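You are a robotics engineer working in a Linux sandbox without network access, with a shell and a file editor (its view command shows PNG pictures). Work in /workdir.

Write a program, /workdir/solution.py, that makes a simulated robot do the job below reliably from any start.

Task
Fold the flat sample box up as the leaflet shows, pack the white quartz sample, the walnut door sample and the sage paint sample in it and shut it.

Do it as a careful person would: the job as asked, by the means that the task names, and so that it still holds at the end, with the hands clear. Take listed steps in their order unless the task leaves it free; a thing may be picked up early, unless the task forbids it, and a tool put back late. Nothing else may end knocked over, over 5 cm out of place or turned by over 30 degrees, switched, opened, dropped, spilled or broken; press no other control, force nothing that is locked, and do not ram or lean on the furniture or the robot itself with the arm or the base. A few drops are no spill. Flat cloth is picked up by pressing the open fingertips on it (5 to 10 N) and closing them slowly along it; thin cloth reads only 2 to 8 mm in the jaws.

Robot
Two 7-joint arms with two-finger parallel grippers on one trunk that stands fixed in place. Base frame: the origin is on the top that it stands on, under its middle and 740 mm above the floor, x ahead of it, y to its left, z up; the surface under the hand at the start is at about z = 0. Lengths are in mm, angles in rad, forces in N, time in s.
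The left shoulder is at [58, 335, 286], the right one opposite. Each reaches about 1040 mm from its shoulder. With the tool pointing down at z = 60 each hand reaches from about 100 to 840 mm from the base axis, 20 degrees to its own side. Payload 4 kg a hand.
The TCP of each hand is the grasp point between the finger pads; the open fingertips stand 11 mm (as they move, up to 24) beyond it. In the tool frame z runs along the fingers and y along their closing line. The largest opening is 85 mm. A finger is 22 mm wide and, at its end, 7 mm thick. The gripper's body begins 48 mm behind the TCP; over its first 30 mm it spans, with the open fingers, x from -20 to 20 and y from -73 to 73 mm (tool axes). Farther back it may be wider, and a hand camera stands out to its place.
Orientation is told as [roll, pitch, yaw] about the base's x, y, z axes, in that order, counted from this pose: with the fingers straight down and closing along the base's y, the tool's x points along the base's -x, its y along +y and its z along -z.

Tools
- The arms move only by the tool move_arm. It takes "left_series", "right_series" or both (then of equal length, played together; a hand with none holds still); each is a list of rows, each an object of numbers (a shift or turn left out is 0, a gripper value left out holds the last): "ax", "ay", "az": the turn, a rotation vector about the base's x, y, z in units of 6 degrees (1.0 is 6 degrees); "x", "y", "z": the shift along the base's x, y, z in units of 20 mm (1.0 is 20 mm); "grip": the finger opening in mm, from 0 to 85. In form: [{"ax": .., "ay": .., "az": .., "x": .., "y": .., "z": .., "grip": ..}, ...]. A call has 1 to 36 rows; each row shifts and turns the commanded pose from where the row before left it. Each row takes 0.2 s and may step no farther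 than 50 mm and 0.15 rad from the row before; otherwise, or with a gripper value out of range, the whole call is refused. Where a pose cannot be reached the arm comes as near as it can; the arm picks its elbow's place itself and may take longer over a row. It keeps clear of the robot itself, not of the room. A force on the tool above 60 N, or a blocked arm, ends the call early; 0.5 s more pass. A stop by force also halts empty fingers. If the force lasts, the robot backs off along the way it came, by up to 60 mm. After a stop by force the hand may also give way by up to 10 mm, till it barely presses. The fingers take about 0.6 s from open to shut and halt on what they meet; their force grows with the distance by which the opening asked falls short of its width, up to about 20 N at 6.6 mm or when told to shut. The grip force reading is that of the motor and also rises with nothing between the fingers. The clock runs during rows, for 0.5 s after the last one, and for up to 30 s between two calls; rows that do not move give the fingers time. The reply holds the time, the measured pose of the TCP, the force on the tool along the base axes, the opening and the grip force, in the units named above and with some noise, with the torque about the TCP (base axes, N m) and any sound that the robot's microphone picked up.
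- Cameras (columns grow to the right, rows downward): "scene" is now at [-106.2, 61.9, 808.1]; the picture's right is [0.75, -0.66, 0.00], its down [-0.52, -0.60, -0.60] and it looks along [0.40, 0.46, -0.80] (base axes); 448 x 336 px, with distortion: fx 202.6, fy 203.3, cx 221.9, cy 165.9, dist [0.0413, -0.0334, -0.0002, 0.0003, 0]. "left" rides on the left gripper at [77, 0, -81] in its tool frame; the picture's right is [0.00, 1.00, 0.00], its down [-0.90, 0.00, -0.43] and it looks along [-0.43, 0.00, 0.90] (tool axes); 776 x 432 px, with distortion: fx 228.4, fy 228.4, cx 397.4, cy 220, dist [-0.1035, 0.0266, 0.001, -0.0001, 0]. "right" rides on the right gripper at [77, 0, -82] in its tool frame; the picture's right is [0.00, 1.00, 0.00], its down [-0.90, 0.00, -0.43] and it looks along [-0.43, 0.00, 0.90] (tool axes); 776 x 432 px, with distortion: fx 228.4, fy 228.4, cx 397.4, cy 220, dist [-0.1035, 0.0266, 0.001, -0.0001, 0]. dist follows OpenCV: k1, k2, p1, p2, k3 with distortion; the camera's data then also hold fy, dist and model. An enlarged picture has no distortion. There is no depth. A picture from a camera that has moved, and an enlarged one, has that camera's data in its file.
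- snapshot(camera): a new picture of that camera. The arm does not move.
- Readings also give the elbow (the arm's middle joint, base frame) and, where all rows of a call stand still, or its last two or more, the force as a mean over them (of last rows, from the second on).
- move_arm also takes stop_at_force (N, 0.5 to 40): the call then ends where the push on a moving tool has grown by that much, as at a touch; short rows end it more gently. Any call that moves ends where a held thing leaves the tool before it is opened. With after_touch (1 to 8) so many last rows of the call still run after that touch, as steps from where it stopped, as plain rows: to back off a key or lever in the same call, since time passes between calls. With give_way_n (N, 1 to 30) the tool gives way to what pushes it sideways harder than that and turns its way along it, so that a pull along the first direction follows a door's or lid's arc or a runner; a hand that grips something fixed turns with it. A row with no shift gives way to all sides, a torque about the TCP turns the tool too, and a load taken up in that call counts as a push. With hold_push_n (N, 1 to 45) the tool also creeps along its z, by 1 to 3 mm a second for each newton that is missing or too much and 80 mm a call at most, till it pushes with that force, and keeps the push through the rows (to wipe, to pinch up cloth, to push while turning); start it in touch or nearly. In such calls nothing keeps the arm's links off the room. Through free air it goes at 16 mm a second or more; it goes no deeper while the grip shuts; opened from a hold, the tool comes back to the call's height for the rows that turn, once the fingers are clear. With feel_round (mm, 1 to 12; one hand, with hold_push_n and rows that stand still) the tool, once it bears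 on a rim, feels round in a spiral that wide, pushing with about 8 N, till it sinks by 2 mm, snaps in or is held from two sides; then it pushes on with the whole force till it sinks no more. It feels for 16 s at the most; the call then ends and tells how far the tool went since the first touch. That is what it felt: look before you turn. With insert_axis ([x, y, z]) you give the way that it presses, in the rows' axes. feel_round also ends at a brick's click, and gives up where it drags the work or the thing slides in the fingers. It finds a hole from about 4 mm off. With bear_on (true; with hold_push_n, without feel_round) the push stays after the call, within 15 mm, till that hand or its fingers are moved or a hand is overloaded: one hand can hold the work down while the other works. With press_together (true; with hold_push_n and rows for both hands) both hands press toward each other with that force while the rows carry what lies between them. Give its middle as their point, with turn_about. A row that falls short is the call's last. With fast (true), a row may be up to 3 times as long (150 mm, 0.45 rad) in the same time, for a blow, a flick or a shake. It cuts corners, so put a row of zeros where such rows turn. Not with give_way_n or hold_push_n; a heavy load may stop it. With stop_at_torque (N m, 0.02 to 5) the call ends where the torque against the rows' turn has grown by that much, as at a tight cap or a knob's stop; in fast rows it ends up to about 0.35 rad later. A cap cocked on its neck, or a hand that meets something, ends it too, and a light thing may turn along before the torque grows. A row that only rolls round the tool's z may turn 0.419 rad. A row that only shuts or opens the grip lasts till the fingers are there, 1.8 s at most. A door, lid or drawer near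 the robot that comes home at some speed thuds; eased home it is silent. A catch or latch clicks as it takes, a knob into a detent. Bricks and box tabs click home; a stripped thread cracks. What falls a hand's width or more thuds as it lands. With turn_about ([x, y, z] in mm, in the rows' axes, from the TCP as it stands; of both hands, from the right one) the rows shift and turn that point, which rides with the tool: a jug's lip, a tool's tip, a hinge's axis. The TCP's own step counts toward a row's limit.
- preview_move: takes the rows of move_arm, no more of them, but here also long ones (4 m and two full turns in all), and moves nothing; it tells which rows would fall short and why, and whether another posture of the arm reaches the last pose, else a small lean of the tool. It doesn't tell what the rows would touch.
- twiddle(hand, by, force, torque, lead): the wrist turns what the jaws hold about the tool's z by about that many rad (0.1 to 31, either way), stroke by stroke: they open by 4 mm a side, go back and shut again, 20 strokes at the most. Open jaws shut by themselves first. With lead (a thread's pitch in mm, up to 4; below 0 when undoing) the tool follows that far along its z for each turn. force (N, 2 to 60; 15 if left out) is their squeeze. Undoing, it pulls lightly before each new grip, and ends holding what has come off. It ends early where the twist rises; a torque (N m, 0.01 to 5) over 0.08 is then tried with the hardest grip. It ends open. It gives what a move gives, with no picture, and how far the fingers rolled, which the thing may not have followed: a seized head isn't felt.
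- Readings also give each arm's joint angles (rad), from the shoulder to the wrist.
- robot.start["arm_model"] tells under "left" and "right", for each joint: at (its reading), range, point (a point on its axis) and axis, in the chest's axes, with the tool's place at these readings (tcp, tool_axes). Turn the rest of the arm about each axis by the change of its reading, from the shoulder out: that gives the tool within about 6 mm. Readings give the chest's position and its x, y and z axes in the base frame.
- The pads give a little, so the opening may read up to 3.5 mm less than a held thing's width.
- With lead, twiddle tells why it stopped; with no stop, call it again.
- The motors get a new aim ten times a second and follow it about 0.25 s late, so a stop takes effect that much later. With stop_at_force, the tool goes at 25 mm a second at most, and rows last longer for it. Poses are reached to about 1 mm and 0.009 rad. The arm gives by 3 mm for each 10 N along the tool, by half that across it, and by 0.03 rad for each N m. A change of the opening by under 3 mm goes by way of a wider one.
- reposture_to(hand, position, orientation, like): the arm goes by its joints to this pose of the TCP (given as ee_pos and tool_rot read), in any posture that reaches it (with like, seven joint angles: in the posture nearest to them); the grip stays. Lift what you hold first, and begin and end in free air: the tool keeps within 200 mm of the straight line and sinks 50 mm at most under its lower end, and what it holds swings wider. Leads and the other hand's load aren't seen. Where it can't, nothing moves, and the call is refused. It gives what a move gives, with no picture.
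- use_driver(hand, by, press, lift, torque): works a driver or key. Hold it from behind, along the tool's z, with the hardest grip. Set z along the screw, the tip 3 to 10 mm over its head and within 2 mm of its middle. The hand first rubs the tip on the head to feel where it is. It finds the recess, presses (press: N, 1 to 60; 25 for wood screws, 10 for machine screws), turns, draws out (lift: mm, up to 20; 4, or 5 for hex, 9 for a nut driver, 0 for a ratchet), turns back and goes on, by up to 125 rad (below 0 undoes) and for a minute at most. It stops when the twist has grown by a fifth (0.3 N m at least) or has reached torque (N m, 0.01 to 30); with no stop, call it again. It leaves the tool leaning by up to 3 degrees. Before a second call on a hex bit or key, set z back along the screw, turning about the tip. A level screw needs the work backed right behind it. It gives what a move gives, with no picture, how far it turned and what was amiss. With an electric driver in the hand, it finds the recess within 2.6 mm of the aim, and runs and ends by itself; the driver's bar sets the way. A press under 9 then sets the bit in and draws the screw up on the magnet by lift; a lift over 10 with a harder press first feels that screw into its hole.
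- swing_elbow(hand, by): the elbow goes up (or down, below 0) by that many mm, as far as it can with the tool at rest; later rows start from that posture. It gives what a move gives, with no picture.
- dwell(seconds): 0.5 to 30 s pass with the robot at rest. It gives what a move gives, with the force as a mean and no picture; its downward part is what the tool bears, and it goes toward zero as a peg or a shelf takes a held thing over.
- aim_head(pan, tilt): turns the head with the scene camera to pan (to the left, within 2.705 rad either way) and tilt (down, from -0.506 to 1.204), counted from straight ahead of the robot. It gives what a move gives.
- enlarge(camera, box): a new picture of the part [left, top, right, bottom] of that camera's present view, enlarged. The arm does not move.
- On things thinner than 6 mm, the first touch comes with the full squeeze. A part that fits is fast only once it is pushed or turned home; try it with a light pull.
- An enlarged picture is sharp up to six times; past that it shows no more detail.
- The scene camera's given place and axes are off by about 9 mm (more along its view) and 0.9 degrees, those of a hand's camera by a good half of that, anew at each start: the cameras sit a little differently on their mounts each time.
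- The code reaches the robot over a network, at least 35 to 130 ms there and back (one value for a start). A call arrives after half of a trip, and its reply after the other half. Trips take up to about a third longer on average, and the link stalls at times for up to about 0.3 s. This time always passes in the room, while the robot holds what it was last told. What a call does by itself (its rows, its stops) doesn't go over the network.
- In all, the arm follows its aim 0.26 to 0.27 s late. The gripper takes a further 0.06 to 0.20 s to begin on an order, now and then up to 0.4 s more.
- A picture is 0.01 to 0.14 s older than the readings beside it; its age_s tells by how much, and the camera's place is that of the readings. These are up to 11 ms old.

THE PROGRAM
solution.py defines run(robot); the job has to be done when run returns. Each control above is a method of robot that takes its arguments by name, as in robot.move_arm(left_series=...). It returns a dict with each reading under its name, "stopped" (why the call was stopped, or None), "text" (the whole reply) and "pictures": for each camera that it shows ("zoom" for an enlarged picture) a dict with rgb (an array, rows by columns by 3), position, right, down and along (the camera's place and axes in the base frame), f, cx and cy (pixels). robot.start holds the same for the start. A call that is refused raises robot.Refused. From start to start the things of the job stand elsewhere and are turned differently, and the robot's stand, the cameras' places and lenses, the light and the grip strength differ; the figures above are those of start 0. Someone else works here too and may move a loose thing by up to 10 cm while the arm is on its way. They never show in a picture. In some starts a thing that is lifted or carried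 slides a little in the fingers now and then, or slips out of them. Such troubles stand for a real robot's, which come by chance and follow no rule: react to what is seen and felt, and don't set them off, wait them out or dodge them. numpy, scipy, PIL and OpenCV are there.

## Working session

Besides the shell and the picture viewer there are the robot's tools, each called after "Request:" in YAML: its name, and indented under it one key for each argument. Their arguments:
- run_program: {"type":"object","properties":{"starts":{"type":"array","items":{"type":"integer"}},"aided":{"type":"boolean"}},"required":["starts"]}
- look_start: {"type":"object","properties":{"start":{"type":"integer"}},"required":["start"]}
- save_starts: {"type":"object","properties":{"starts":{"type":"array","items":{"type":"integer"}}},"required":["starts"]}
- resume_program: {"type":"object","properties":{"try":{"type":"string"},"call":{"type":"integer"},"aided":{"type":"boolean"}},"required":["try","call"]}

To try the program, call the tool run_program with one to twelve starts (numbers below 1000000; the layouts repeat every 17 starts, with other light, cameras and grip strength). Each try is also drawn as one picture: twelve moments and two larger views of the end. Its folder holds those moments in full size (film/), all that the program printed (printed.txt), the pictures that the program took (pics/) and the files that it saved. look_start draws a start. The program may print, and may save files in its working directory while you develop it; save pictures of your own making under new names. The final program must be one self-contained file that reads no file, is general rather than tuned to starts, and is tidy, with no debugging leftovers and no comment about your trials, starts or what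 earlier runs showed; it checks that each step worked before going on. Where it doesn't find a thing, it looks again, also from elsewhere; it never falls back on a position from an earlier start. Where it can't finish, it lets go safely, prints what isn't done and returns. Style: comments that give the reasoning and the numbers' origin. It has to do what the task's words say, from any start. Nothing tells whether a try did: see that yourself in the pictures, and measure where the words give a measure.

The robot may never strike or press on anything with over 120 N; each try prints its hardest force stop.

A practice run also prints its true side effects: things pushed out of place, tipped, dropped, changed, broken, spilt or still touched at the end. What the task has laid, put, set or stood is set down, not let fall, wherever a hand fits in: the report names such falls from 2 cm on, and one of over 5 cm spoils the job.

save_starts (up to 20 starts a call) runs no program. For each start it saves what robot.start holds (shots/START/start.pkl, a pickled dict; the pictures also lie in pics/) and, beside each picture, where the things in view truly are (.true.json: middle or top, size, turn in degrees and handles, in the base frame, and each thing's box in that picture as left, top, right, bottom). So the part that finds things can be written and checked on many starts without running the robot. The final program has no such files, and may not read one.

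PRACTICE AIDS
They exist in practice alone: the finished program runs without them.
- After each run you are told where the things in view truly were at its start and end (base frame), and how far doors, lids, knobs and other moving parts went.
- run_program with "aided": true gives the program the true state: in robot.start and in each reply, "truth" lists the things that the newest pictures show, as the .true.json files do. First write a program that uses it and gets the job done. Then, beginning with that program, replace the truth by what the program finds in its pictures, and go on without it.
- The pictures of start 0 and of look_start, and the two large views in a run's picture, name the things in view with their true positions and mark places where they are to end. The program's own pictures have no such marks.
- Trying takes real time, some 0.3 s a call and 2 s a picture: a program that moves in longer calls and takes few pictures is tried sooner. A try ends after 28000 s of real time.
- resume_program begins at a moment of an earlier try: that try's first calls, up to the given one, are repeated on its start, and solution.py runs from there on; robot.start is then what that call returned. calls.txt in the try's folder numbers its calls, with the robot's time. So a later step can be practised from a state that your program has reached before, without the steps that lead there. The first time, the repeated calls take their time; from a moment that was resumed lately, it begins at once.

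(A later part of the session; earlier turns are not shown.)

```bash
cd /workdir && ls dev dev/src && wc -l dev/src/*
```

```text
dev:
aided.py
base.py
build.sh
data.py
ed.py
exp.py
kin0.py
lib.py
log.sh
mock.py
mockall.sh
mont.py
run1.py
run2.py
run3.py
run4.py
run5.py
src
t_cal.py
t_cal2.py
t_col.py
t_comp.py
t_dbg.py
t_first.py
t_kin.py
t_leaf.py
t_map.py
t_map2.py
t_map3.py
t_mos.py
t_plan.py
t_res.py
t_sam.py
t_sam2.py
topview.py
truthroom.py
vis.py
x0.py
x1.py
x2.py
x3.py
x4.py
x5.py
x6.py
x7.py

dev/src:
10_geometry.py
20_arm.py
30_box.py
40_plan.py
45_strokes.py
50_motion.py
55_view.py
60_eyes.py
65_crew.py
70_job.py
   102 dev/src/10_geometry.py
   160 dev/src/20_arm.py
   110 dev/src/30_box.py
   366 dev/src/40_plan.py
   398 dev/src/45_strokes.py
   194 dev/src/50_motion.py
   339 dev/src/55_view.py
   257 dev/src/60_eyes.py
   521 dev/src/65_crew.py
   222 dev/src/70_job.py
  2669 total
```

```bash
cd /workdir && cat dev/src/70_job.py
```

```text
# --------------------------------------------------------------------------- the job

CREASE_FORCE = 25.0
SEAT_FORCE = 30.0
LIFT_ANGLE = np.radians(46)  # lifted this far, a panel stays up by 20 degrees


class Job(Crew):
    def stroke(self, hand, poses, **options):
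        """Moves through poses given in the box's frame."""
        self.hands.must_move(hand, *self.in_room(poses), **options)

    # ---- folding

    def lift_edge(self, hand, edge, length, beyond, force):
        """Gets a panel that lies flat off the table, by friction on its edge; True if it rose.

        The fingertips find the table and then the edge, press toward the crease and rise. The
        arm bends by a centimetre under that push, so each move is set by the force that it feels.
        """
        hands = self.hands
        out = placed(self.seen.place)[0] @ edge.out
        self.stroke(hand, edge.poses([(length + beyond, HOVER), (length + beyond, 12)]), step=30.0)
        if not hands.shift(hand, -18 * UP, step=3.0, stop_at_force=3.0):
            raise Trouble("the fingertips did not find the table")
        hands.shift(hand, (11 - beyond) * out, step=9.0)
        if not hands.shift(hand, -30 * out, step=3.0, stop_at_force=min(6.0, 0.7 * force)):
            return False
        self.note("edge", hand)
        start = to = hands.pose(hand)[0]
        stride = max(9.0, length / 11)
        wanted = -force * out + UP
        for _ in range(16):
            aim = hands.aim[hand][0]
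            by = to - hands.pose(hand)[0] + hands.give(hand) @ (wanted + hands.force(hand))
            hands.must_move(hand, [aim + by / 2] + [aim + by] * 3)
            self.note("lift", hand)
            at, felt = hands.pose(hand)[0], hands.force(hand)
            height, inward = (at - start)[2], (start - at) @ out
            if height < 4 and inward > 12 or hands.force(self.holder)[2] < 10:
                raise Trouble("the box slides away under the holding hand")
            angle = np.arcsin(np.clip(height / length, 0, 0.9))
            radial = np.cos(angle) * out + np.sin(angle) * UP
            push = felt @ radial
            if height > 4 and (push < min(2, force / 4) or angle > LIFT_ANGLE or inward > 0.4 * length):
                break
            ahead = angle + (stride if height > 4 else 4 if push > 0.75 * force else 0) / length
            to = at + length * (np.cos(ahead) * out + np.sin(ahead) * UP - radial)
            wanted = -force * radial + (push * radial - felt if height > 4 else 2 * UP)
        hands.must_move(hand, [at + 3 * radial, start + 16 * out + (height + 4) * UP], step=12.0)
        self.note("released", hand)
        return height > 4 and np.linalg.norm(felt) > min(1.8, force / 4)

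    def fold_flat_panel(self, name, hand, choice):
        edge = EdgeStroke(name, *choice)
        length = panel_length(name)
        points = push_points(length, DEEPEST[kind_of(name)])
        # Leaning against the push to come, the holding hand adds its friction to the table's.
        self.hold_down(0.22 * self.hands.force(self.holder)[2] * placed(self.seen.place)[0] @ edge.out)
        if self.seen.angles.get(name, 0) < 14 and not self.lift_edge(hand, edge, length, 18, edge_force(name)):
            raise Trouble("its edge slips off the fingertips")
        self.stroke(hand, edge.poses([(points[0][0], 12), points[0]]), step=15.0)
        self.stroke(hand, edge.poses(points), step=7.0)
        self.note("deepest", hand)
        if name == "lid flap":
            self.hands.wait(hand, 24)
            self.note("creased", hand)
        elif name not in ROLL:
            self.hands.bear_down(hand, CREASE_FORCE, 24)
            self.note("creased", hand)
        x, z = points[-1]
        self.stroke(hand, edge.poses([(x + 12, z + 30), (x + 30, HOVER + 30)] if x < 0 else
                                     [(length, z - 15), (length + 10, HOVER + 10)]), step=20.0)

    def fold_ear(self, name, hand, choice):
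        angles = self.seen.angles
        sweep = np.linspace(angles.get(name, 0) - 22, DEEPEST["ear"], 14)
        P, R, opening = ear_path(name, angles, sweep, *choice)
        self.stroke(hand, (P[:2], R[:2], opening[:2]), step=20.0)
        self.stroke(hand, (P[2:-1], R[2:-1], opening[2:-1]), step=12.0, stop_at_force=14.0)
        self.hands.wait(hand, 24)
        self.note("deepest", hand)
        P, R, opening = ear_path(name, angles, [120, 90], *choice)
        self.stroke(hand, (P[1:], R[1:], opening[1:]), step=20.0)

    def stand_side(self, name, hand, choice):
        P, R, opening = self.in_room(stand_path(name, *choice))
        self.hands.must_move(hand, P[:2], R[:2], 0, step=25.0)
        self.hands.must_move(hand, P[2], step=8.0)
        self.note("pushed", hand)
        self.hands.must_move(hand, P[3:], step=20.0)

    def pinch_and_lift(self, hand, poses, back):
        """The jaws come down, shut, lift, wait for the crease to set, and leave by the last poses."""
        hands = self.hands
        P, R, opening = self.in_room(poses)
        hands.work(hand, P[:2], R[:2], opening[:2], step=20.0)
        hands.work(hand, P[2:3], R[2:3], opening[2:3])
        hands.wait(hand, 2)
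        self.note("pinched", hand)
        hands.work(hand, P[3:-back], R[3:-back], opening[3:-back], step=10.0)
        hands.wait(hand, 20)
        self.note("raised", hand)
        hands.work(hand, P[-back:], R[-back:], opening[-back:], step=14.0)

    def lift_lid(self, name, hand, choice):
        self.pinch_and_lift(hand, lift_path(*choice), 2)

    def roll_front(self, name, hand, choice):
        hands = self.hands
        P, R, opening = self.in_room(jaw_poses(name, roll_lines(self.seen.angles), *choice))
        hands.work(hand, P[:2], R[:2], opening[:2], step=20.0)
        hands.work(hand, P[2:-1], R[2:-1], opening[2:-1], step=8.0, angle=0.07)
        self.note("rolled", hand)
        hands.set_grip(hand, 0)
        hands.wait(hand, 12)
        self.note("squeezed", hand)
        hands.set_grip(hand, 26)
        hands.work(hand, P[-1:], R[-1:], opening[-1:], step=20.0)

    def seat_tabs(self, name, hand, choice):
        hands = self.hands
        P, R, _ = self.in_room(seat_path(*choice))
        hands.must_move(hand, [P[0], P[1] + 8 * UP], R[0], 0, step=20.0)
        hands.move(hand, P[1] - 3 * UP, step=3.0, stop_at_force=4.0)
        hands.bear_down(hand, SEAT_FORCE, 15)
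        self.note("seated", hand)
        hands.must_move(hand, P[0], step=15.0)

    def stand_lid(self, name, hand, choice):
        edge = EdgeStroke(name, *choice)
        rise, back = upright_points(self.seen.angles.get("back wall", 0) + self.seen.angles.get("lid", 0))
        self.stroke(hand, edge.poses(rise[:2]), step=25.0)
        self.stroke(hand, edge.poses(rise[2:]), step=14.0)
        self.hands.wait(hand, 25)
        self.note("held", hand)
        self.stroke(hand, edge.poses(back), step=25.0)

    def shut_lid(self, name, hand, choice):
        hands = self.hands

        def poses(lines):
            return self.in_room(jaw_poses("back wall", lines, *choice))

        lines = shut_lines(self.seen.angles.get("back wall", 0) + self.seen.angles.get("lid", 0))
        hands.work(hand, *poses(lines[:2]), step=25.0)
        for k in range(2, len(lines), 3):
            hands.work(hand, *poses(lines[k:k + 3]), step=14.0)
            self.note(f"lid {k}", hand)
            if np.linalg.norm(hands.force(hand)) > 8:
                raise Trouble("the lid is stuck")
        for slope, opening in ((TUCK_SLOPE, 65), (164, 59)):
            hands.work(hand, *poses([shut_line(slope, opening)] * 4))
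            self.note(f"squeezed {opening}", hand)
            if not hands.glide(hand, *poses([shut_line(TUCKED_SLOPE, opening)]), step=2.5,
                               stop_at_force=5.0):
                break
        else:
            raise Trouble("its flap does not go in")
        self.note("lowered", hand)
        hands.glide(hand, *poses([shut_line(a, opening) for a in (175, SHUT_SLOPE)]), step=2.5,
                    stop_at_force=10.0)
        hands.wait(hand, 28)
        self.note("pressed", hand)
        hands.move(hand, hands.aim[hand][0] + np.outer([10, 90], UP), step=20.0)

    def pack(self, name):
        R, t = placed(self.seen.place)
        x, y, yaw = BERTHS[name]
        goal = np.array([*(R @ [x, y, 0] + t)[:2], yaw + self.seen.place[2]])
        if not any(self.carry(name, hand, goal, CARD, 57.0, low)
                   for low in (True, False) for hand in self.takers(name)):
            raise OutOfReach("no hand can take it to the box")
        self.packed.add(name)

    def steps_from(self, index):
        """The steps from this one on, each with the box as the one before leaves it."""
        angles, steps = self.seen.angles, []
        for kind, name in STEPS[index:index + 9]:
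            steps.append(pack_step(name, angles, self.takers(name) or HANDS) if kind == "pack"
                         else make_step(kind, name, angles))
            angles = after(kind, name, angles)
        return steps

    def do(self, index, shunned):
        kind, name = STEPS[index]
        angles = self.seen.angles
        step = (pack_step(name, angles, self.takers(name) or HANDS) if kind == "pack"
                else make_step(kind, name, angles))
        score = step.score(self.arms, self.seen.place, self.seen.room, MARGIN)
        self.trace("score", score)
        stuck = any(np.linalg.norm(self.seen.place - place) < 25 for place in shunned)
        if standing_walls(angles) and (stuck or score is None or score < FAIR_SCORE - 8):
            self.shift_box(self.steps_from(index), shunned)
        if kind == "pack":
            return self.pack(name)
        pairs = step.pairs(self.arms, self.seen.place, self.seen.room.solids)
        if pairs:
            _, _, way, *_ = pairs[0]
            low = step.work.balls[way].reshape(-1, 3)
            self.clear(on_places(np.vstack([low[low[:, 2] < 45], step.points]), self.seen.place), self.seen.place)
        hand, choice = self.take_places(step)
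        self.trace("way", hand, choice)
        {"crease": self.fold_flat_panel, "ear": self.fold_ear, "stand": self.stand_side,
         "roll": self.roll_front, "seat": self.seat_tabs, "lift": self.lift_lid,
         "upright": self.stand_lid, "shut": self.shut_lid}[kind](name, hand, choice)
        self.seen.look(hand)
        self.note("done", hand)

    def back_off(self):
        """After a failed step: the hands open a little and rise clear of the box."""
        hands = self.hands
        for hand in sorted(HANDS, key=lambda h: h == self.holder):
            P, R = hands.aim[hand] = hands.pose(hand)
            if 1 < hands.width(hand) < 60:
                hands.set_grip(hand, hands.width(hand) + 16)
            rise = HOVER - (P + TIP * R[:, 2])[2]
            if rise > 5:
                hands.move(hand, P + rise * UP, step=15.0)
        self.holder = None
```

```bash
cd /workdir && cat dev/src/10_geometry.py dev/src/30_box.py dev/src/45_strokes.py
```

```text
import itertools
import re

import cv2
import numpy as np
from scipy import ndimage, optimize, sparse, spatial
from scipy.sparse import csgraph
from scipy.spatial.transform import Rotation

HANDS = ("left", "right")
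CAMERAS = ("scene",) + HANDS
OTHER = {"left": "right", "right": "left"}
EX, EY, UP = np.eye(3)
TOOL_DOWN = np.diag([-1.0, 1.0, -1.0])  # the tool's axes where tool_rot reads zero


class Trouble(Exception):
    """A step did not work; the caller may try it again or give up."""


class OutOfReach(Trouble):
    """A step cannot be done with the box where it lies."""


class NoRoute(OutOfReach):
    """An arm cannot get to a posture from where it is."""


class Moved(Trouble):
    """A thing is not where it was when the hand set out for it."""


# --------------------------------------------------------------------------- geometry

def unit(v):
    return v / np.maximum(np.linalg.norm(v, axis=-1, keepdims=True), 1e-9)


def turn(axis, degrees):
    """Rotation matrices about one axis, by one angle or by an array of them."""
    x, y, z = np.asarray(axis, float) / np.linalg.norm(axis)
    cross = np.array([[0, -z, y], [z, 0, -x], [-y, x, 0]])
    angle = np.radians(np.asarray(degrees, float))[..., None, None]
    return np.eye(3) + np.sin(angle) * cross + (1 - np.cos(angle)) * (cross @ cross)


def rotvec(R):
    return Rotation.from_matrix(R.reshape(-1, 3, 3)).as_rotvec().reshape(R.shape[:-2] + (3,))


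def tool_axes(z, y):
    """The tool's rotation with the fingers along z, closing as nearly along y as can be."""
    z = unit(np.asarray(z, float))
    y = unit(y - z * (z @ y))
    return np.column_stack([np.cross(y, z), y, z])


def wrap(degrees, period=360.0):
    return (degrees + period / 2) % period - period / 2


def placed(place):
    """Rotation and shift of a place (x, y, yaw in degrees) on the table."""
    place = np.asarray(place, float)
    return turn(UP, place[..., 2]), place * [1.0, 1.0, 0.0]


class Solids:
    """A set of oriented boxes with rounded edges; a box with two zero sizes is a rod."""

    def __init__(self, items=()):
        self.items = list(items)  # each: middle, axes (columns), half sizes, rounding

    def __add__(self, other):
        return Solids(self.items + other.items)

    def moved(self, R, t):
        return Solids((R @ c + t, R @ A, h, r) for c, A, h, r in self.items)

    def distance(self, points):
        """How far each point is from the nearest solid (zero, less the rounding, inside)."""
        flat = np.ascontiguousarray(points.reshape(-1, 3).T, np.float32)
        best = np.full(flat.shape[1], 1e4, np.float32)
        for c, A, half, rounding in self.items:
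            q = np.abs(np.float32(A.T) @ flat - np.float32(A.T @ c)[:, None])
            q = np.maximum(q - np.float32(half)[:, None], 0)
            np.minimum(best, np.sqrt((q * q).sum(0)) - rounding, out=best)
        return best.reshape(points.shape[:-1])


def solid(middle, half, axes=np.eye(3), rounding=0.0):
    return np.asarray(middle, float), axes, np.asarray(half, float), rounding


def gap_between(a, radii_a, b, radii_b):
    """Smallest gap between sphere sets a (n, s, 3) and b (m, t, 3), as an n by m table."""
    fa, fb = np.float32(a.reshape(-1, 3)), np.float32(np.swapaxes(b, 0, 1))
    own, best = (fa * fa).sum(1), np.full((len(b), len(fa)), 1e4, np.float32)
    for centres, radius in zip(fb, np.float32(radii_b)):
        squared = centres @ (-2 * fa.T) + own + (centres * centres).sum(1)[:, None]
        np.minimum(best, np.sqrt(np.abs(squared)) - radius, out=best)
    return (best.reshape(len(b), len(a), -1) - np.float32(radii_a)).min(2).T


# --------------------------------------------------------------------------- the box

# The blank, measured in pictures of it. Its frame: origin under the middle of the floor,
# x toward the front wall, z up. The card is 3 mm thick and creases in its middle plane.
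CARD = 3.0
FLOOR_X, FLOOR_Y, WALL = 96.5, 91.5, 50.0
TOP_X, INNER_X, INNER_END = 147.7, 154.4, 201.0
LID_X, FLAP_X, FLAP_END = -147.6, -330.8, -373.4
LID_Y, WING_END = 87.7, 129.6
EAR_X, EAR = 93.0, 58.5
SIDES = {"left": -1, "right": 1}


def make_panels():
    """name: parent, a point of the crease, the way from it to the free edge, the outline."""
    def mirrored(half):
        return half + [(x, -y) for x, y in reversed(half)]

    panels = {
        "floor": (None, (0, 0), (1, 0), mirrored([(-FLOOR_X, FLOOR_Y), (FLOOR_X, FLOOR_Y)])),
        "front wall": ("floor", (FLOOR_X, 0), (1, 0),
                       mirrored([(FLOOR_X, FLOOR_Y), (TOP_X, FLOOR_Y)])),
        "wall top": ("front wall", (TOP_X, 0), (1, 0), mirrored([(TOP_X, 88), (INNER_X, 88)])),
        "inner wall": ("wall top", (INNER_X, 0), (1, 0),
                       mirrored([(INNER_X, 88), (INNER_END, 85.5)])),
        "back wall": ("floor", (-FLOOR_X, 0), (-1, 0),
                      mirrored([(LID_X, FLOOR_Y), (-FLOOR_X, FLOOR_Y)])),
        "lid": ("back wall", (LID_X, 0), (-1, 0), mirrored([(FLAP_X, LID_Y), (LID_X, LID_Y)])),
        "lid flap": ("lid", (FLAP_X, 0), (-1, 0), mirrored([(FLAP_END, 69.5), (FLAP_X, 81.5)])),
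    }
    for side, s in SIDES.items():
        hinge, edge = s * FLOOR_Y, s * (FLOOR_Y + WALL)
        panels[side + " side"] = ("floor", (0, hinge), (0, s), [
            (-EAR_X, hinge), (EAR_X, hinge), (EAR_X, edge), (-EAR_X, edge)])
        for end, e in (("front", 1), ("back", -1)):
            panels[f"{side} {end} ear"] = (side + " side", (e * EAR_X, s * 116), (e, 0), [
                (e * x, s * y) for x, y in [(EAR_X, 94), (EAR_X + EAR, 94), (EAR_X + EAR, 129),
                                            (133, 140), (EAR_X, 140)]])
        panels[side + " lid wing"] = ("lid", (-265, s * LID_Y), (0, s), [
            (x, s * y) for x, y in [(-154.5, LID_Y), (-156, 97), (-170, 112.5), (-201, WING_END),
                                    (-307, WING_END), (-324, LID_Y)]])
    return panels


PANELS = make_panels()
PANEL_NUMBER = {name: number for number, name in enumerate(PANELS)}
EARS = [name for name in PANELS if name.endswith("ear")]
WINGS = [side + " lid wing" for side in SIDES]
ROLL = ["front wall", "wall top", "inner wall"]
LID_FLAPS = ["lid flap"] + WINGS
BACK, LID_LENGTH, LID_REACH = -LID_X - FLOOR_X, LID_X - FLAP_X, -FLAP_X - FLOOR_X


def crease(name):
    """A point of a panel's crease, the way to its free edge and the axis that folds it up."""
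    _, point, out, _ = PANELS[name]
    out = np.array([*out, 0.0])
    return np.array([*point, CARD / 2]), out, np.cross(out, UP)


def riding_on(name):
    """The numbers of a panel and of all that hang on it."""
    return [PANEL_NUMBER[name]] + [number for other in PANELS if PANELS[other][0] == name
                                   for number in riding_on(other)]


def outline(name, height=CARD / 2):
    return np.array([(x, y, height) for x, y in PANELS[name][3]], float)


def panel_frames(angles):
    """For each panel the rotation and shift from its flat place to its folded one."""
    frames = {"floor": (np.eye(3), np.zeros(3))}
    for name, (parent, *_) in PANELS.items():
        if parent:
            point, _, axis = crease(name)
            R, t = frames[parent]
            fold = turn(axis, angles.get(name, 0.0))
            frames[name] = (R @ fold, t + R @ (point - fold @ point))
    return frames


def raised_solids(angles, without=()):
    """The panels that stand off the table, in the box's frame."""
    items = []
    for name, (R, t) in panel_frames(angles).items():
        flat = outline(name)
        if name not in without and (flat @ R.T + t)[:, 2].max() > 6:
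            low, high = flat.min(0), flat.max(0)
            items.append(solid(R @ (low + high) / 2 + t, (high - low) / 2, R, CARD / 2))
    return Solids(items)


def standing_walls(angles):
    """The walls by which a hand could take the box."""
    walls = [side + " side" for side in SIDES if angles.get(side + " side", 0) > 70]
    return walls + ["front wall"] * int(angles.get("wall top", 0) > 75)


def box_points(angles, spacing=22.0):
    """Points all along the panels' edges, in the box's frame."""
    points = []
    for name, (R, t) in panel_frames(angles).items():
        corners = outline(name) @ R.T + t
        for a, b in zip(corners, np.roll(corners, -1, 0)):
            count = int(np.linalg.norm(b - a) / spacing) + 1
            points.append(np.linspace(a, b, count, endpoint=False))
    return np.vstack(points)


# --------------------------------------------------------------------------- the strokes

HOVER = 78.0  # fingertip height that clears the standing walls
LEANS = (0, -12, 12, -24, 24, -34, 34)


def hold_ways(spots, beside):
    """Shut fingertips press the card on the table; they lean only the way that they are stiff."""
    def make(spot, heading, lean, roll):
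        R = turn(UP, heading) @ turn(EY, lean) @ turn(UP, roll) @ TOOL_DOWN
        low = np.abs(R[2, :2]) @ TIP_HALF
        tip = np.array([(*spot, HOVER), (*spot, CARD)]) + low * UP
        return tip - TIP * R[:, 2], [R, R], [0, 0]

    choices = [(lean * 0.25 + lean ** 2 / 200 + 2 * (roll > 0), (spot, heading, lean, roll))
               for spot in spots for heading in range(0, 360, 30) for lean in (0, 14, 27, 38)
               for roll in (0, 180) if lean or not roll]
    return Ways(make, choices, beside, room=8.0)


class EdgeStroke:
    """Shut fingertips that work on a panel from beyond its free edge, narrow side first.

    Points are (way out from the crease, height) of the fingertips' leading lower edge.
    """

    def __init__(self, name, along, lean, flip):
        point, self.out, axis = crease(name)
        self.origin = point * [1, 1, 0] + along * axis
        self.R = turn(self.out, lean) @ tool_axes(-UP, flip * axis)
        self.edge = (TIP * self.R[:, 2] - TIP_HALF[0] * self.out
                     - TIP_HALF[1] * abs(self.R[2, 1]) * UP)

    def poses(self, points):
        points = np.array(points, float)
        P = self.origin + points[:, :1] * self.out + points[:, 1:] * UP - self.edge
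        return P, np.repeat(self.R[None], len(P), 0), np.zeros(len(P))


def push_points(length, deepest, under=14.0):
    """Where the fingertips go to push a slightly raised panel over to `deepest` degrees.

    Up to the upright their side bears on the panel's edge, then their end on its back.
    """
    points = [(length + 14, 2.0), (length - 4, 2.0)]
    for a in np.radians(np.linspace(36, deepest, int((deepest - 36) / 9) + 2)):
        radius = length - under * np.clip((np.degrees(a) - 70) / 25, 0, 1)
        drop = under * np.clip((95 - np.degrees(a)) / 25, 0, 1)
        points.append((radius * np.cos(a) + CARD / 2 * np.sin(a),
                       CARD / 2 * (1 - np.cos(a)) + radius * np.sin(a) - drop))
    return points


def edge_ways(name, points, alongs, beside):
    """Ways for an EdgeStroke through `points`, from and to a place above the walls."""
    points = np.array(points, float)
    keys = points[np.linspace(0, len(points) - 1, 4).astype(int)]
    keys = np.vstack([(keys[0, 0] + 8, HOVER), (keys[0, 0] + 8, 0), keys[1:],
                      (keys[-1, 0], HOVER + 10)])
    return finger_ways(lambda *choice: EdgeStroke(name, *choice).poses(keys), alongs, beside)


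def ear_path(name, angles, sweep, heading, lean, roll):
    """The side of the shut fingers takes an ear round its upright crease, through `sweep`.

    The push also tips the side wall inward, and the ear's end then drags on the card under it.
    So the fingertips begin low and far out, and rise only once the ear is well on its way.
    """
    R = turn(UP, heading) @ turn(EY, lean) @ turn(UP, roll) @ TOOL_DOWN
    side, shift = panel_frames(angles)[PANELS[name][0]]
    point, out, axis = crease(name)
    fingers = np.array(list(itertools.product((-11, 11), (-7, 7), (0, -24)))) @ R.T
    tips = []
    for angle in sweep:
        share = np.clip(angle / 70, 0, 1)
        height = 17 + 8 * share
        point[1] = np.sign(point[1]) * (FLOOR_Y + height)
        fold = side @ turn(axis, angle)
        back = -fold[:, 2]
        standoff = CARD / 2 - (fingers @ back).min()
        tip = side @ point + shift + (45 - 7 * share) * fold @ out + standoff * back
        tips.append([*tip[:2], height + np.abs(R[2, :2]) @ TIP_HALF])
    tips = np.array([[*tips[0][:2], HOVER], *tips, [*tips[-1][:2], HOVER]])
    return tips - TIP * R[:, 2], np.repeat(R[None], len(tips), 0), np.zeros(len(tips))


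def ear_ways(name, angles, sweep, beside):
    """Early in the sweep the fingertips have to lead: the hand may not lean over the ear."""
    side = panel_frames(angles)[PANELS[name][0]][0]
    backs = -(side @ turn(crease(name)[2], np.array([0.0, 40.0])))[:, :, 2]
    choices = [(lean * 0.25 + lean ** 2 / 150, (heading, lean, roll))
               for heading in range(0, 360, 30) for lean in (0, 14, 26)
               for roll in (0, 90, 180, 270) if lean or not roll
               if (backs @ turn(UP, heading) @ EX).min() * lean > -0.5]
    return Ways(lambda *choice: ear_path(name, angles, sweep, *choice), choices, beside)


def stand_path(name, along, lean, flip):
    """The side of the shut fingers pushes a side wall from outside to just past the upright."""
    return EdgeStroke(name, along, lean, flip).poses(
        [(24, HOVER), (24, 30), (-5, 30), (14, 34), (14, HOVER)])


def finger_ways(make, alongs, beside):
    """Ways for a stroke that may be made anywhere along a crease, and leaning along it."""
    return Ways(make, [(abs(lean) * 0.2 + lean ** 2 / 150 + abs(along) * 0.04, (along, lean, flip))
                       for along in alongs for lean in LEANS for flip in (-1, 1)], beside)


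def jaw_poses(name, lines, along, lean, flip):
    """Poses of jaws that close across a panel's crease, leaning along it by `lean`.

    Each line: the outer fingertip's place (out from the crease, height), the tool's tilt outward
    and the opening.
    """
    point, out, axis = crease(name)
    P, R = [], []
    for x, z, tilt, opening in lines:
        upright = turn(axis, -tilt) @ tool_axes(-UP, flip * out)
        middle = (point * [1, 1, 0] + along * axis + x * out + z * UP
                  - opening / 2 * flip * upright[:, 1])
        leaning = upright @ turn(EY, lean * flip)
        P.append(middle - TIP_HALF[0] * abs(np.sin(np.radians(lean))) * upright[:, 2] / 2
                 - tip_reach(opening) * leaning[:, 2])
        R.append(leaning)
    return np.array(P), np.array(R), np.array(lines, float)[:, 3]


def jaw_ways(name, lines, alongs, beside):
    choices = [(abs(lean) * 0.3 + lean ** 2 / 100 + abs(along) * 0.04, (along, lean, flip))
               for along in alongs for lean in LEANS for flip in (-1, 1)]
    return Ways(lambda *choice: jaw_poses(name, lines, *choice), choices, beside)


def inner_wall_line(angles):
    """The inner wall's crease and its free edge, each as (out from the front crease, height)."""
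    R, t = panel_frames(angles)["inner wall"]
    ends = np.array([(INNER_X, 0, CARD / 2), (INNER_END, 0, CARD / 2)]) @ R.T + t
    return ends[:, [0, 2]] - [FLOOR_X, 0]


def roll_lines(angles):
    """The tip of the inner finger pushes the front wall up and the inner wall over and down. The
    outer finger follows, and keeps the front wall up once the push begins to point outward."""
    def touch(wall, top, slope):
        root = inner_wall_line({"front wall": wall, "wall top": top})[0]
        sine, cosine = np.sin(np.radians(slope)), np.cos(np.radians(slope))
        return root + 32 * np.array([cosine, sine]) + CARD / 2 * np.array([sine, -cosine])

    start, top = angles.get("front wall", 0), angles.get("wall top", 0)
    bend = top + angles.get("inner wall", 0)
    across, along = np.array([0.866, -0.5]), np.array([0.5, 0.866])  # at a tilt of 30 degrees
    tips = [touch(wall, top, wall + bend) + 50 * across for wall in np.linspace(start, 90, 4)]
    tips += [touch(90, slope - 100, slope) + 48 * across for slope in (120, 143)]
    tips = [tips[0] + 22 * across + 50 * along, tips[0] + 22 * across] + tips
    lines = [(*tip, 30, 43) for tip in tips]
    for slope in range(165, 226, 15):
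        x, z = touch(90, min(slope - 100, 96), slope)
        tilt = np.interp(slope, [195, 255], [30, 0])
        outer = np.interp(slope, [165, 195], [6, CARD / 2])
        opening = (outer - x) / np.cos(np.radians(tilt))
        lines.append((outer, z - opening * np.sin(np.radians(tilt)), tilt, opening))
    # The tabs scrape over the floor before they reach their slots. The pads would hold the inner
    # wall down on it, so they shut on its very end.
    return lines + [(1.5, 15, 10, 29), (1.5, 7, 0, 26), (1.5, 7, 0, 10), (11.5, HOVER + 5, 0, 30)]


def seat_path(along, lean, flip):
    """The end of the shut fingers comes down across the wall top."""
    return EdgeStroke("front wall", along, lean, flip).poses([(-15.5, 88), (-15.5, 55)])


def grip_lines(name, angles):
    """Jaws come down over a standing wall and shut on it, half way up."""
    if name == "front wall":
        middle = 3.35 - CARD - 3.7  # the roll is 9.7 mm thick, inward of its crease
    else:
        middle = 30 * np.cos(np.radians(angles[name]))
    return [(middle + 24, HOVER, 0, 48), (middle + 24, 25, 0, 48), (middle, 25, 0, 0)]


def lift_path(side, lean, flip):
    """The jaws take a standing wing and lift the lid by it, round the back wall's crease.

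    They lean inward as the wing does: bent back to the upright, it would stay so.
    """
    point, _, axis = crease("back wall")
    _, out, wing_axis = crease(side + " lid wing")
    fold = turn(wing_axis, 103.0)
    grip = np.array([-238.0, SIDES[side] * LID_Y, CARD / 2]) + 14 * fold @ out
    P, R, opening = [], [], []
    for wall, above, width in ([(0, 64, 36), (0, 0, 36)] + [(a, 0, 0) for a in range(0, 51, 10)]
                               + [(50, 0, 36), (50, 45, 36)]):
        across = turn(axis, wall) @ fold[:, 2]
        down = turn(axis, lean + 0.4 * wall) @ -UP
        R.append(tool_axes(unit(down - (down @ across) * across), flip * across))
        tip = point + turn(axis, wall) @ (grip - point)
        P.append(tip - (tip_reach(width) + above) * R[-1][:, 2])
        opening.append(width)
    return np.array(P), np.array(R), np.array(opening, float)


def lift_ways(beside):
    choices = [(abs(lean + 10) * 0.25 + (lean + 10) ** 2 / 150, (side, lean, flip))
               for side in SIDES for lean in (-20, -10, 0, 12) for flip in (-1, 1)]
    return Ways(lift_path, choices, beside)


def lid_point(slope):
    """Where a fingertip goes to push the lid from behind to this slope.

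    It is (way out from the back wall's crease, height). Up to 90 degrees the back wall and the
    lid rise as one, with the finger's side at the lid's end. Then the wall stands against the
    ears and the lid goes on alone, with the finger's end on its back.
    """
    a, wall = np.radians([slope, min(slope, 90)])
    radius = np.interp(slope, [70, 95, 150], [LID_LENGTH, LID_LENGTH - 20, 124])
    drop = np.interp(slope, [70, 95], [17, 0])
    return np.array([BACK * np.cos(wall) + radius * np.cos(a) + CARD / 2 * np.sin(a), max(
        BACK * np.sin(wall) + radius * np.sin(a) + CARD / 2 * (1 - np.cos(a)) - drop, 4)])


def slopes(start, end):
    return np.linspace(start, end, int(abs(end - start) / 7) + 2)


def upright_points(slope):
    """The shut fingers come down behind the lid's end, push it just past upright and go back."""
    rise = [lid_point(a) for a in slopes(slope - 4, 98)]
    back = [lid_point(a) for a in slopes(90, 40)]
    return np.array([rise[0] + (25, 90), rise[0] + (25, 0), *rise]), np.array(
        [*back, back[-1] + (30, 70)])


def shut_line(slope, opening=85.0):
    """The rear fingertip pushes the lid, whose end is between the open jaws. As the hand tilts
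    forward, the front fingertip comes to stand before the flap, 10 mm above the flap's edge.
    Once the flap is in, the hand levels out, which keeps that fingertip above the wall top."""
    ahead = np.interp(slope, [TUCKED_SLOPE, SHUT_SLOPE], [0, 7])
    tilt = np.interp(slope, [110, 155, TUCKED_SLOPE, SHUT_SLOPE], [0, -18, -18, 6])
    return *(lid_point(slope) - (ahead, 0)), tilt, opening


def shut_lines(slope):
    x, z, *rest = shut_line(slope - 4)
    return [(x + 15, z + 70, *rest), (x + 15, z, *rest)] + [
        shut_line(a) for a in slopes(slope - 4, TUCK_SLOPE)]


# The flap's edge comes down to the wall top at a slope of 166 degrees; at 170 it is well inside.
TUCK_SLOPE, TUCKED_SLOPE, SHUT_SLOPE = 160.0, 169.5, 181.0
# How deep each crease is folded. Held there for some seconds, card springs back to 0.6 of that.
# The sides yield only 162 degrees, as their ears then bear on the flat walls.
DEEPEST = {"side": 168.0, "ear": 156.0, "front wall": 84.0, "wing": 168.0, "flap": 140.0}
ALONGS = {"side": (0, -50, 50), "front wall": (0, -40, 40), "wing": (0, -22, 22),
          "flap": (0, -35, 35)}
FLOOR_SPOTS = [(0, 0), (-50, -45), (-50, 45), (50, -45), (50, 45)]
LID_SPOTS = [(-240, 0), (-190, -40), (-190, 40), (-290, -40), (-290, 40), (-175, 0),
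             (-250, -45), (-250, 45)]


def kind_of(name):
    return name if name in DEEPEST else name.split()[-1]


def edge_force(name):
    """The push (N) against a flat panel's edge whose friction then lifts it.

    A crease breaks at 0.22 N m, which takes 10 N on a short panel. The long front flap needs 3 N,
    and with more than 10 N it would buckle and break the wrong crease.
    """
    return 7.0 if name in ROLL else 15.0


def panel_length(name):
    """From a crease to the panel's free edge."""
    point, out, _ = crease(name)
    return ((outline("inner wall" if name in ROLL else name) - point) @ out).max()


def make_step(kind, name, angles):
    """A step of this kind on the named panel, with the box standing as `angles` say."""
    if kind in ("lift", "upright", "shut"):
        moving = ["back wall", "lid"] + LID_FLAPS
    else:
        moving = ROLL if name in ROLL else [name] + [e for e in EARS if PANELS[e][0] == name]
    beside = raised_solids(angles, without=moving)
    stages, shove = [{name: 90}], None
    footing = outline("floor") * 0.8
    if kind in ("crease", "ear"):
        deepest = DEEPEST[kind_of(name)]
        stages.append({name: deepest})
    if kind == "crease":
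        length, alongs = panel_length(name), ALONGS[kind_of(name)]
        work = edge_ways(name, push_points(length, deepest), alongs, beside)
        point, out, axis = crease(name)
        footing = np.vstack([footing] + [point + (length + 36) * out + a * axis for a in alongs])
        shove = -out * edge_force(name)
    elif kind == "ear":
        work = ear_ways(name, angles, [angles.get(name, 0) - 22, 40, 100, deepest], beside)
    elif kind == "stand":
        work = finger_ways(lambda *choice: stand_path(name, *choice), (0, -55, 55), beside)
    elif kind == "roll":
        work = jaw_ways(name, roll_lines(angles), (0, -45, 45), beside)
        stages.append({name: 90, "wall top": 80})
    elif kind == "seat":
        work = finger_ways(seat_path, (0, -40, 40), beside)
    elif kind == "lift":
        work, stages = lift_ways(beside), [{name: 50}]
    else:
        slope = angles.get("back wall", 0) + angles.get("lid", 0)
        if kind == "upright":
            keys = np.vstack(upright_points(slope))[::2]
            work = finger_ways(lambda *choice: EdgeStroke(name, *choice).poses(keys), (0, -45, 45), beside)
        else:
            lines = shut_lines(slope)[::3] + [shut_line(a, 65) for a in (TUCK_SLOPE, TUCKED_SLOPE, SHUT_SLOPE)]
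            work = jaw_ways("back wall", lines, (0, -35, 35), beside)
        stages = [{"back wall": 92, "lid": 12}]
    if name in LID_FLAPS:
        footing = np.vstack([footing, outline("lid")])
    stages = [angles] + [{**angles, **stage} for stage in stages]
    swept = sum((raised_solids(stage, set(PANELS) - set(moving)) for stage in stages[1:]),
                raised_solids(angles))
    hold = None if kind in ("seat", "shut") else hold_ways(
        LID_SPOTS if name in LID_FLAPS else FLOOR_SPOTS, swept)
    return Step(work, hold, stages, footing, shove)


# The samples, measured in pictures; and their places in the box (x, y, turn). The first lies
# across at the back, where the gap between the ears leaves room for a finger. That keeps all
# three 10 mm from where the lid's flap and wings come down, with a finger's room between them.
SAMPLE_HALF = np.array([50.0, 24.0, 10.0])
BERTHS = {"white quartz sample": (-55.0, 0.0, 90.0), "walnut door sample": (24.0, -32.0, 0.0),
          "sage paint sample": (24.0, 32.0, 0.0)}
GRASP_LEANS = (0, -14, 14, -28, 28)
HIGH = 120.0  # a sample is lifted this far if there is no low way for it


def sample_solid(spot):
    return solid((*spot[:2], SAMPLE_HALF[2]), SAMPLE_HALF, turn(UP, spot[2]))


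def grasp_poses(spots, heights, lean, flip):
    """The TCP's poses for a sample held at these spots and heights: the jaws across it, the
    fingertips 5 mm above its underside."""
    R = turn(UP, 90 - 90 * flip) @ turn(EY, lean) @ TOOL_DOWN
    P = (5 + abs(R[2, 0]) * TIP_HALF[0]) * UP - tip_reach(48) * R[:, 2]
    turned, shift = placed(spots)
    return turned @ P + shift + np.outer(heights, UP), turned @ R


def grasp_ways(spot, floor, opening, beside, leans=GRASP_LEANS):
    """Ways to take a sample up from a spot, or to put it down there."""
    return Ways(lambda *grasp: (*grasp_poses([spot] * 2, [floor + HOVER, floor], *grasp), [opening] * 2),
                [(abs(lean) * 0.5, (lean, flip)) for lean in leans for flip in (1, -1)],
                beside, room=0.0)


def sight_ways(lens, target, distances):
    """Poses in which a hand's camera has the target in the part of its view above the fingers."""
    def make(heading, lean, distance):
        R = turn(UP, heading) @ turn(EY, lean) @ TOOL_DOWN
        P = target - R @ (lens + distance * turn(EY, -15) @ UP)
        return [P, P], [R, R], [85, 85]

    return Ways(make, [((distance - distances[0]) / 12 + (15 - lean) * 0.3, (heading, lean, distance))
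                       for distance in distances for heading in range(0, 360, 30)
                       for lean in (15, -3, -20, -35)])


def pack_step(name, angles, workers=HANDS):
    work = grasp_ways(BERTHS[name], CARD, 56.0, raised_solids(angles), leans=GRASP_LEANS[:3])
    return Step(work, None, [angles], outline("floor"), workers=workers)


def after(kind, name, angles):
    """The angles that a step is expected to leave."""
    rest = {"side": 90, "ear": 90, "front wall": 42, "wing": 98, "flap": 80}
    if kind == "crease":
        ears = {ear: -41 for ear in EARS if PANELS[ear][0] == name}
        return {**angles, name: rest[kind_of(name)], **ears}
    if kind == "ear":
        return {**angles, name: rest["ear"], PANELS[name][0]: 81}
    return {**angles, **{
        "stand": {name: 89}, 
        "roll": dict.fromkeys(ROLL + EARS[::2], 90), "lift": {name: 13}, "upright": {name: 36},
        "seat": {}, "pack": {}, "shut": {"back wall": 90, "lid": 90}}[kind]}


TRAY_STEPS = [("crease", "right side"), ("crease", "left side"), ("ear", "right back ear"),
              ("ear", "right front ear"), ("stand", "right side"), ("ear", "left front ear"),
              ("ear", "left back ear"), ("stand", "left side"), ("crease", "front wall"),
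              ("roll", "front wall"), ("seat", "front wall")]
LID_STEPS = [("crease", name) for name in LID_FLAPS] + [("lift", "back wall"),
                                                         ("upright", "back wall")]
STEPS = TRAY_STEPS + LID_STEPS + [("pack", name) for name in BERTHS] + [("shut", "lid")]
```

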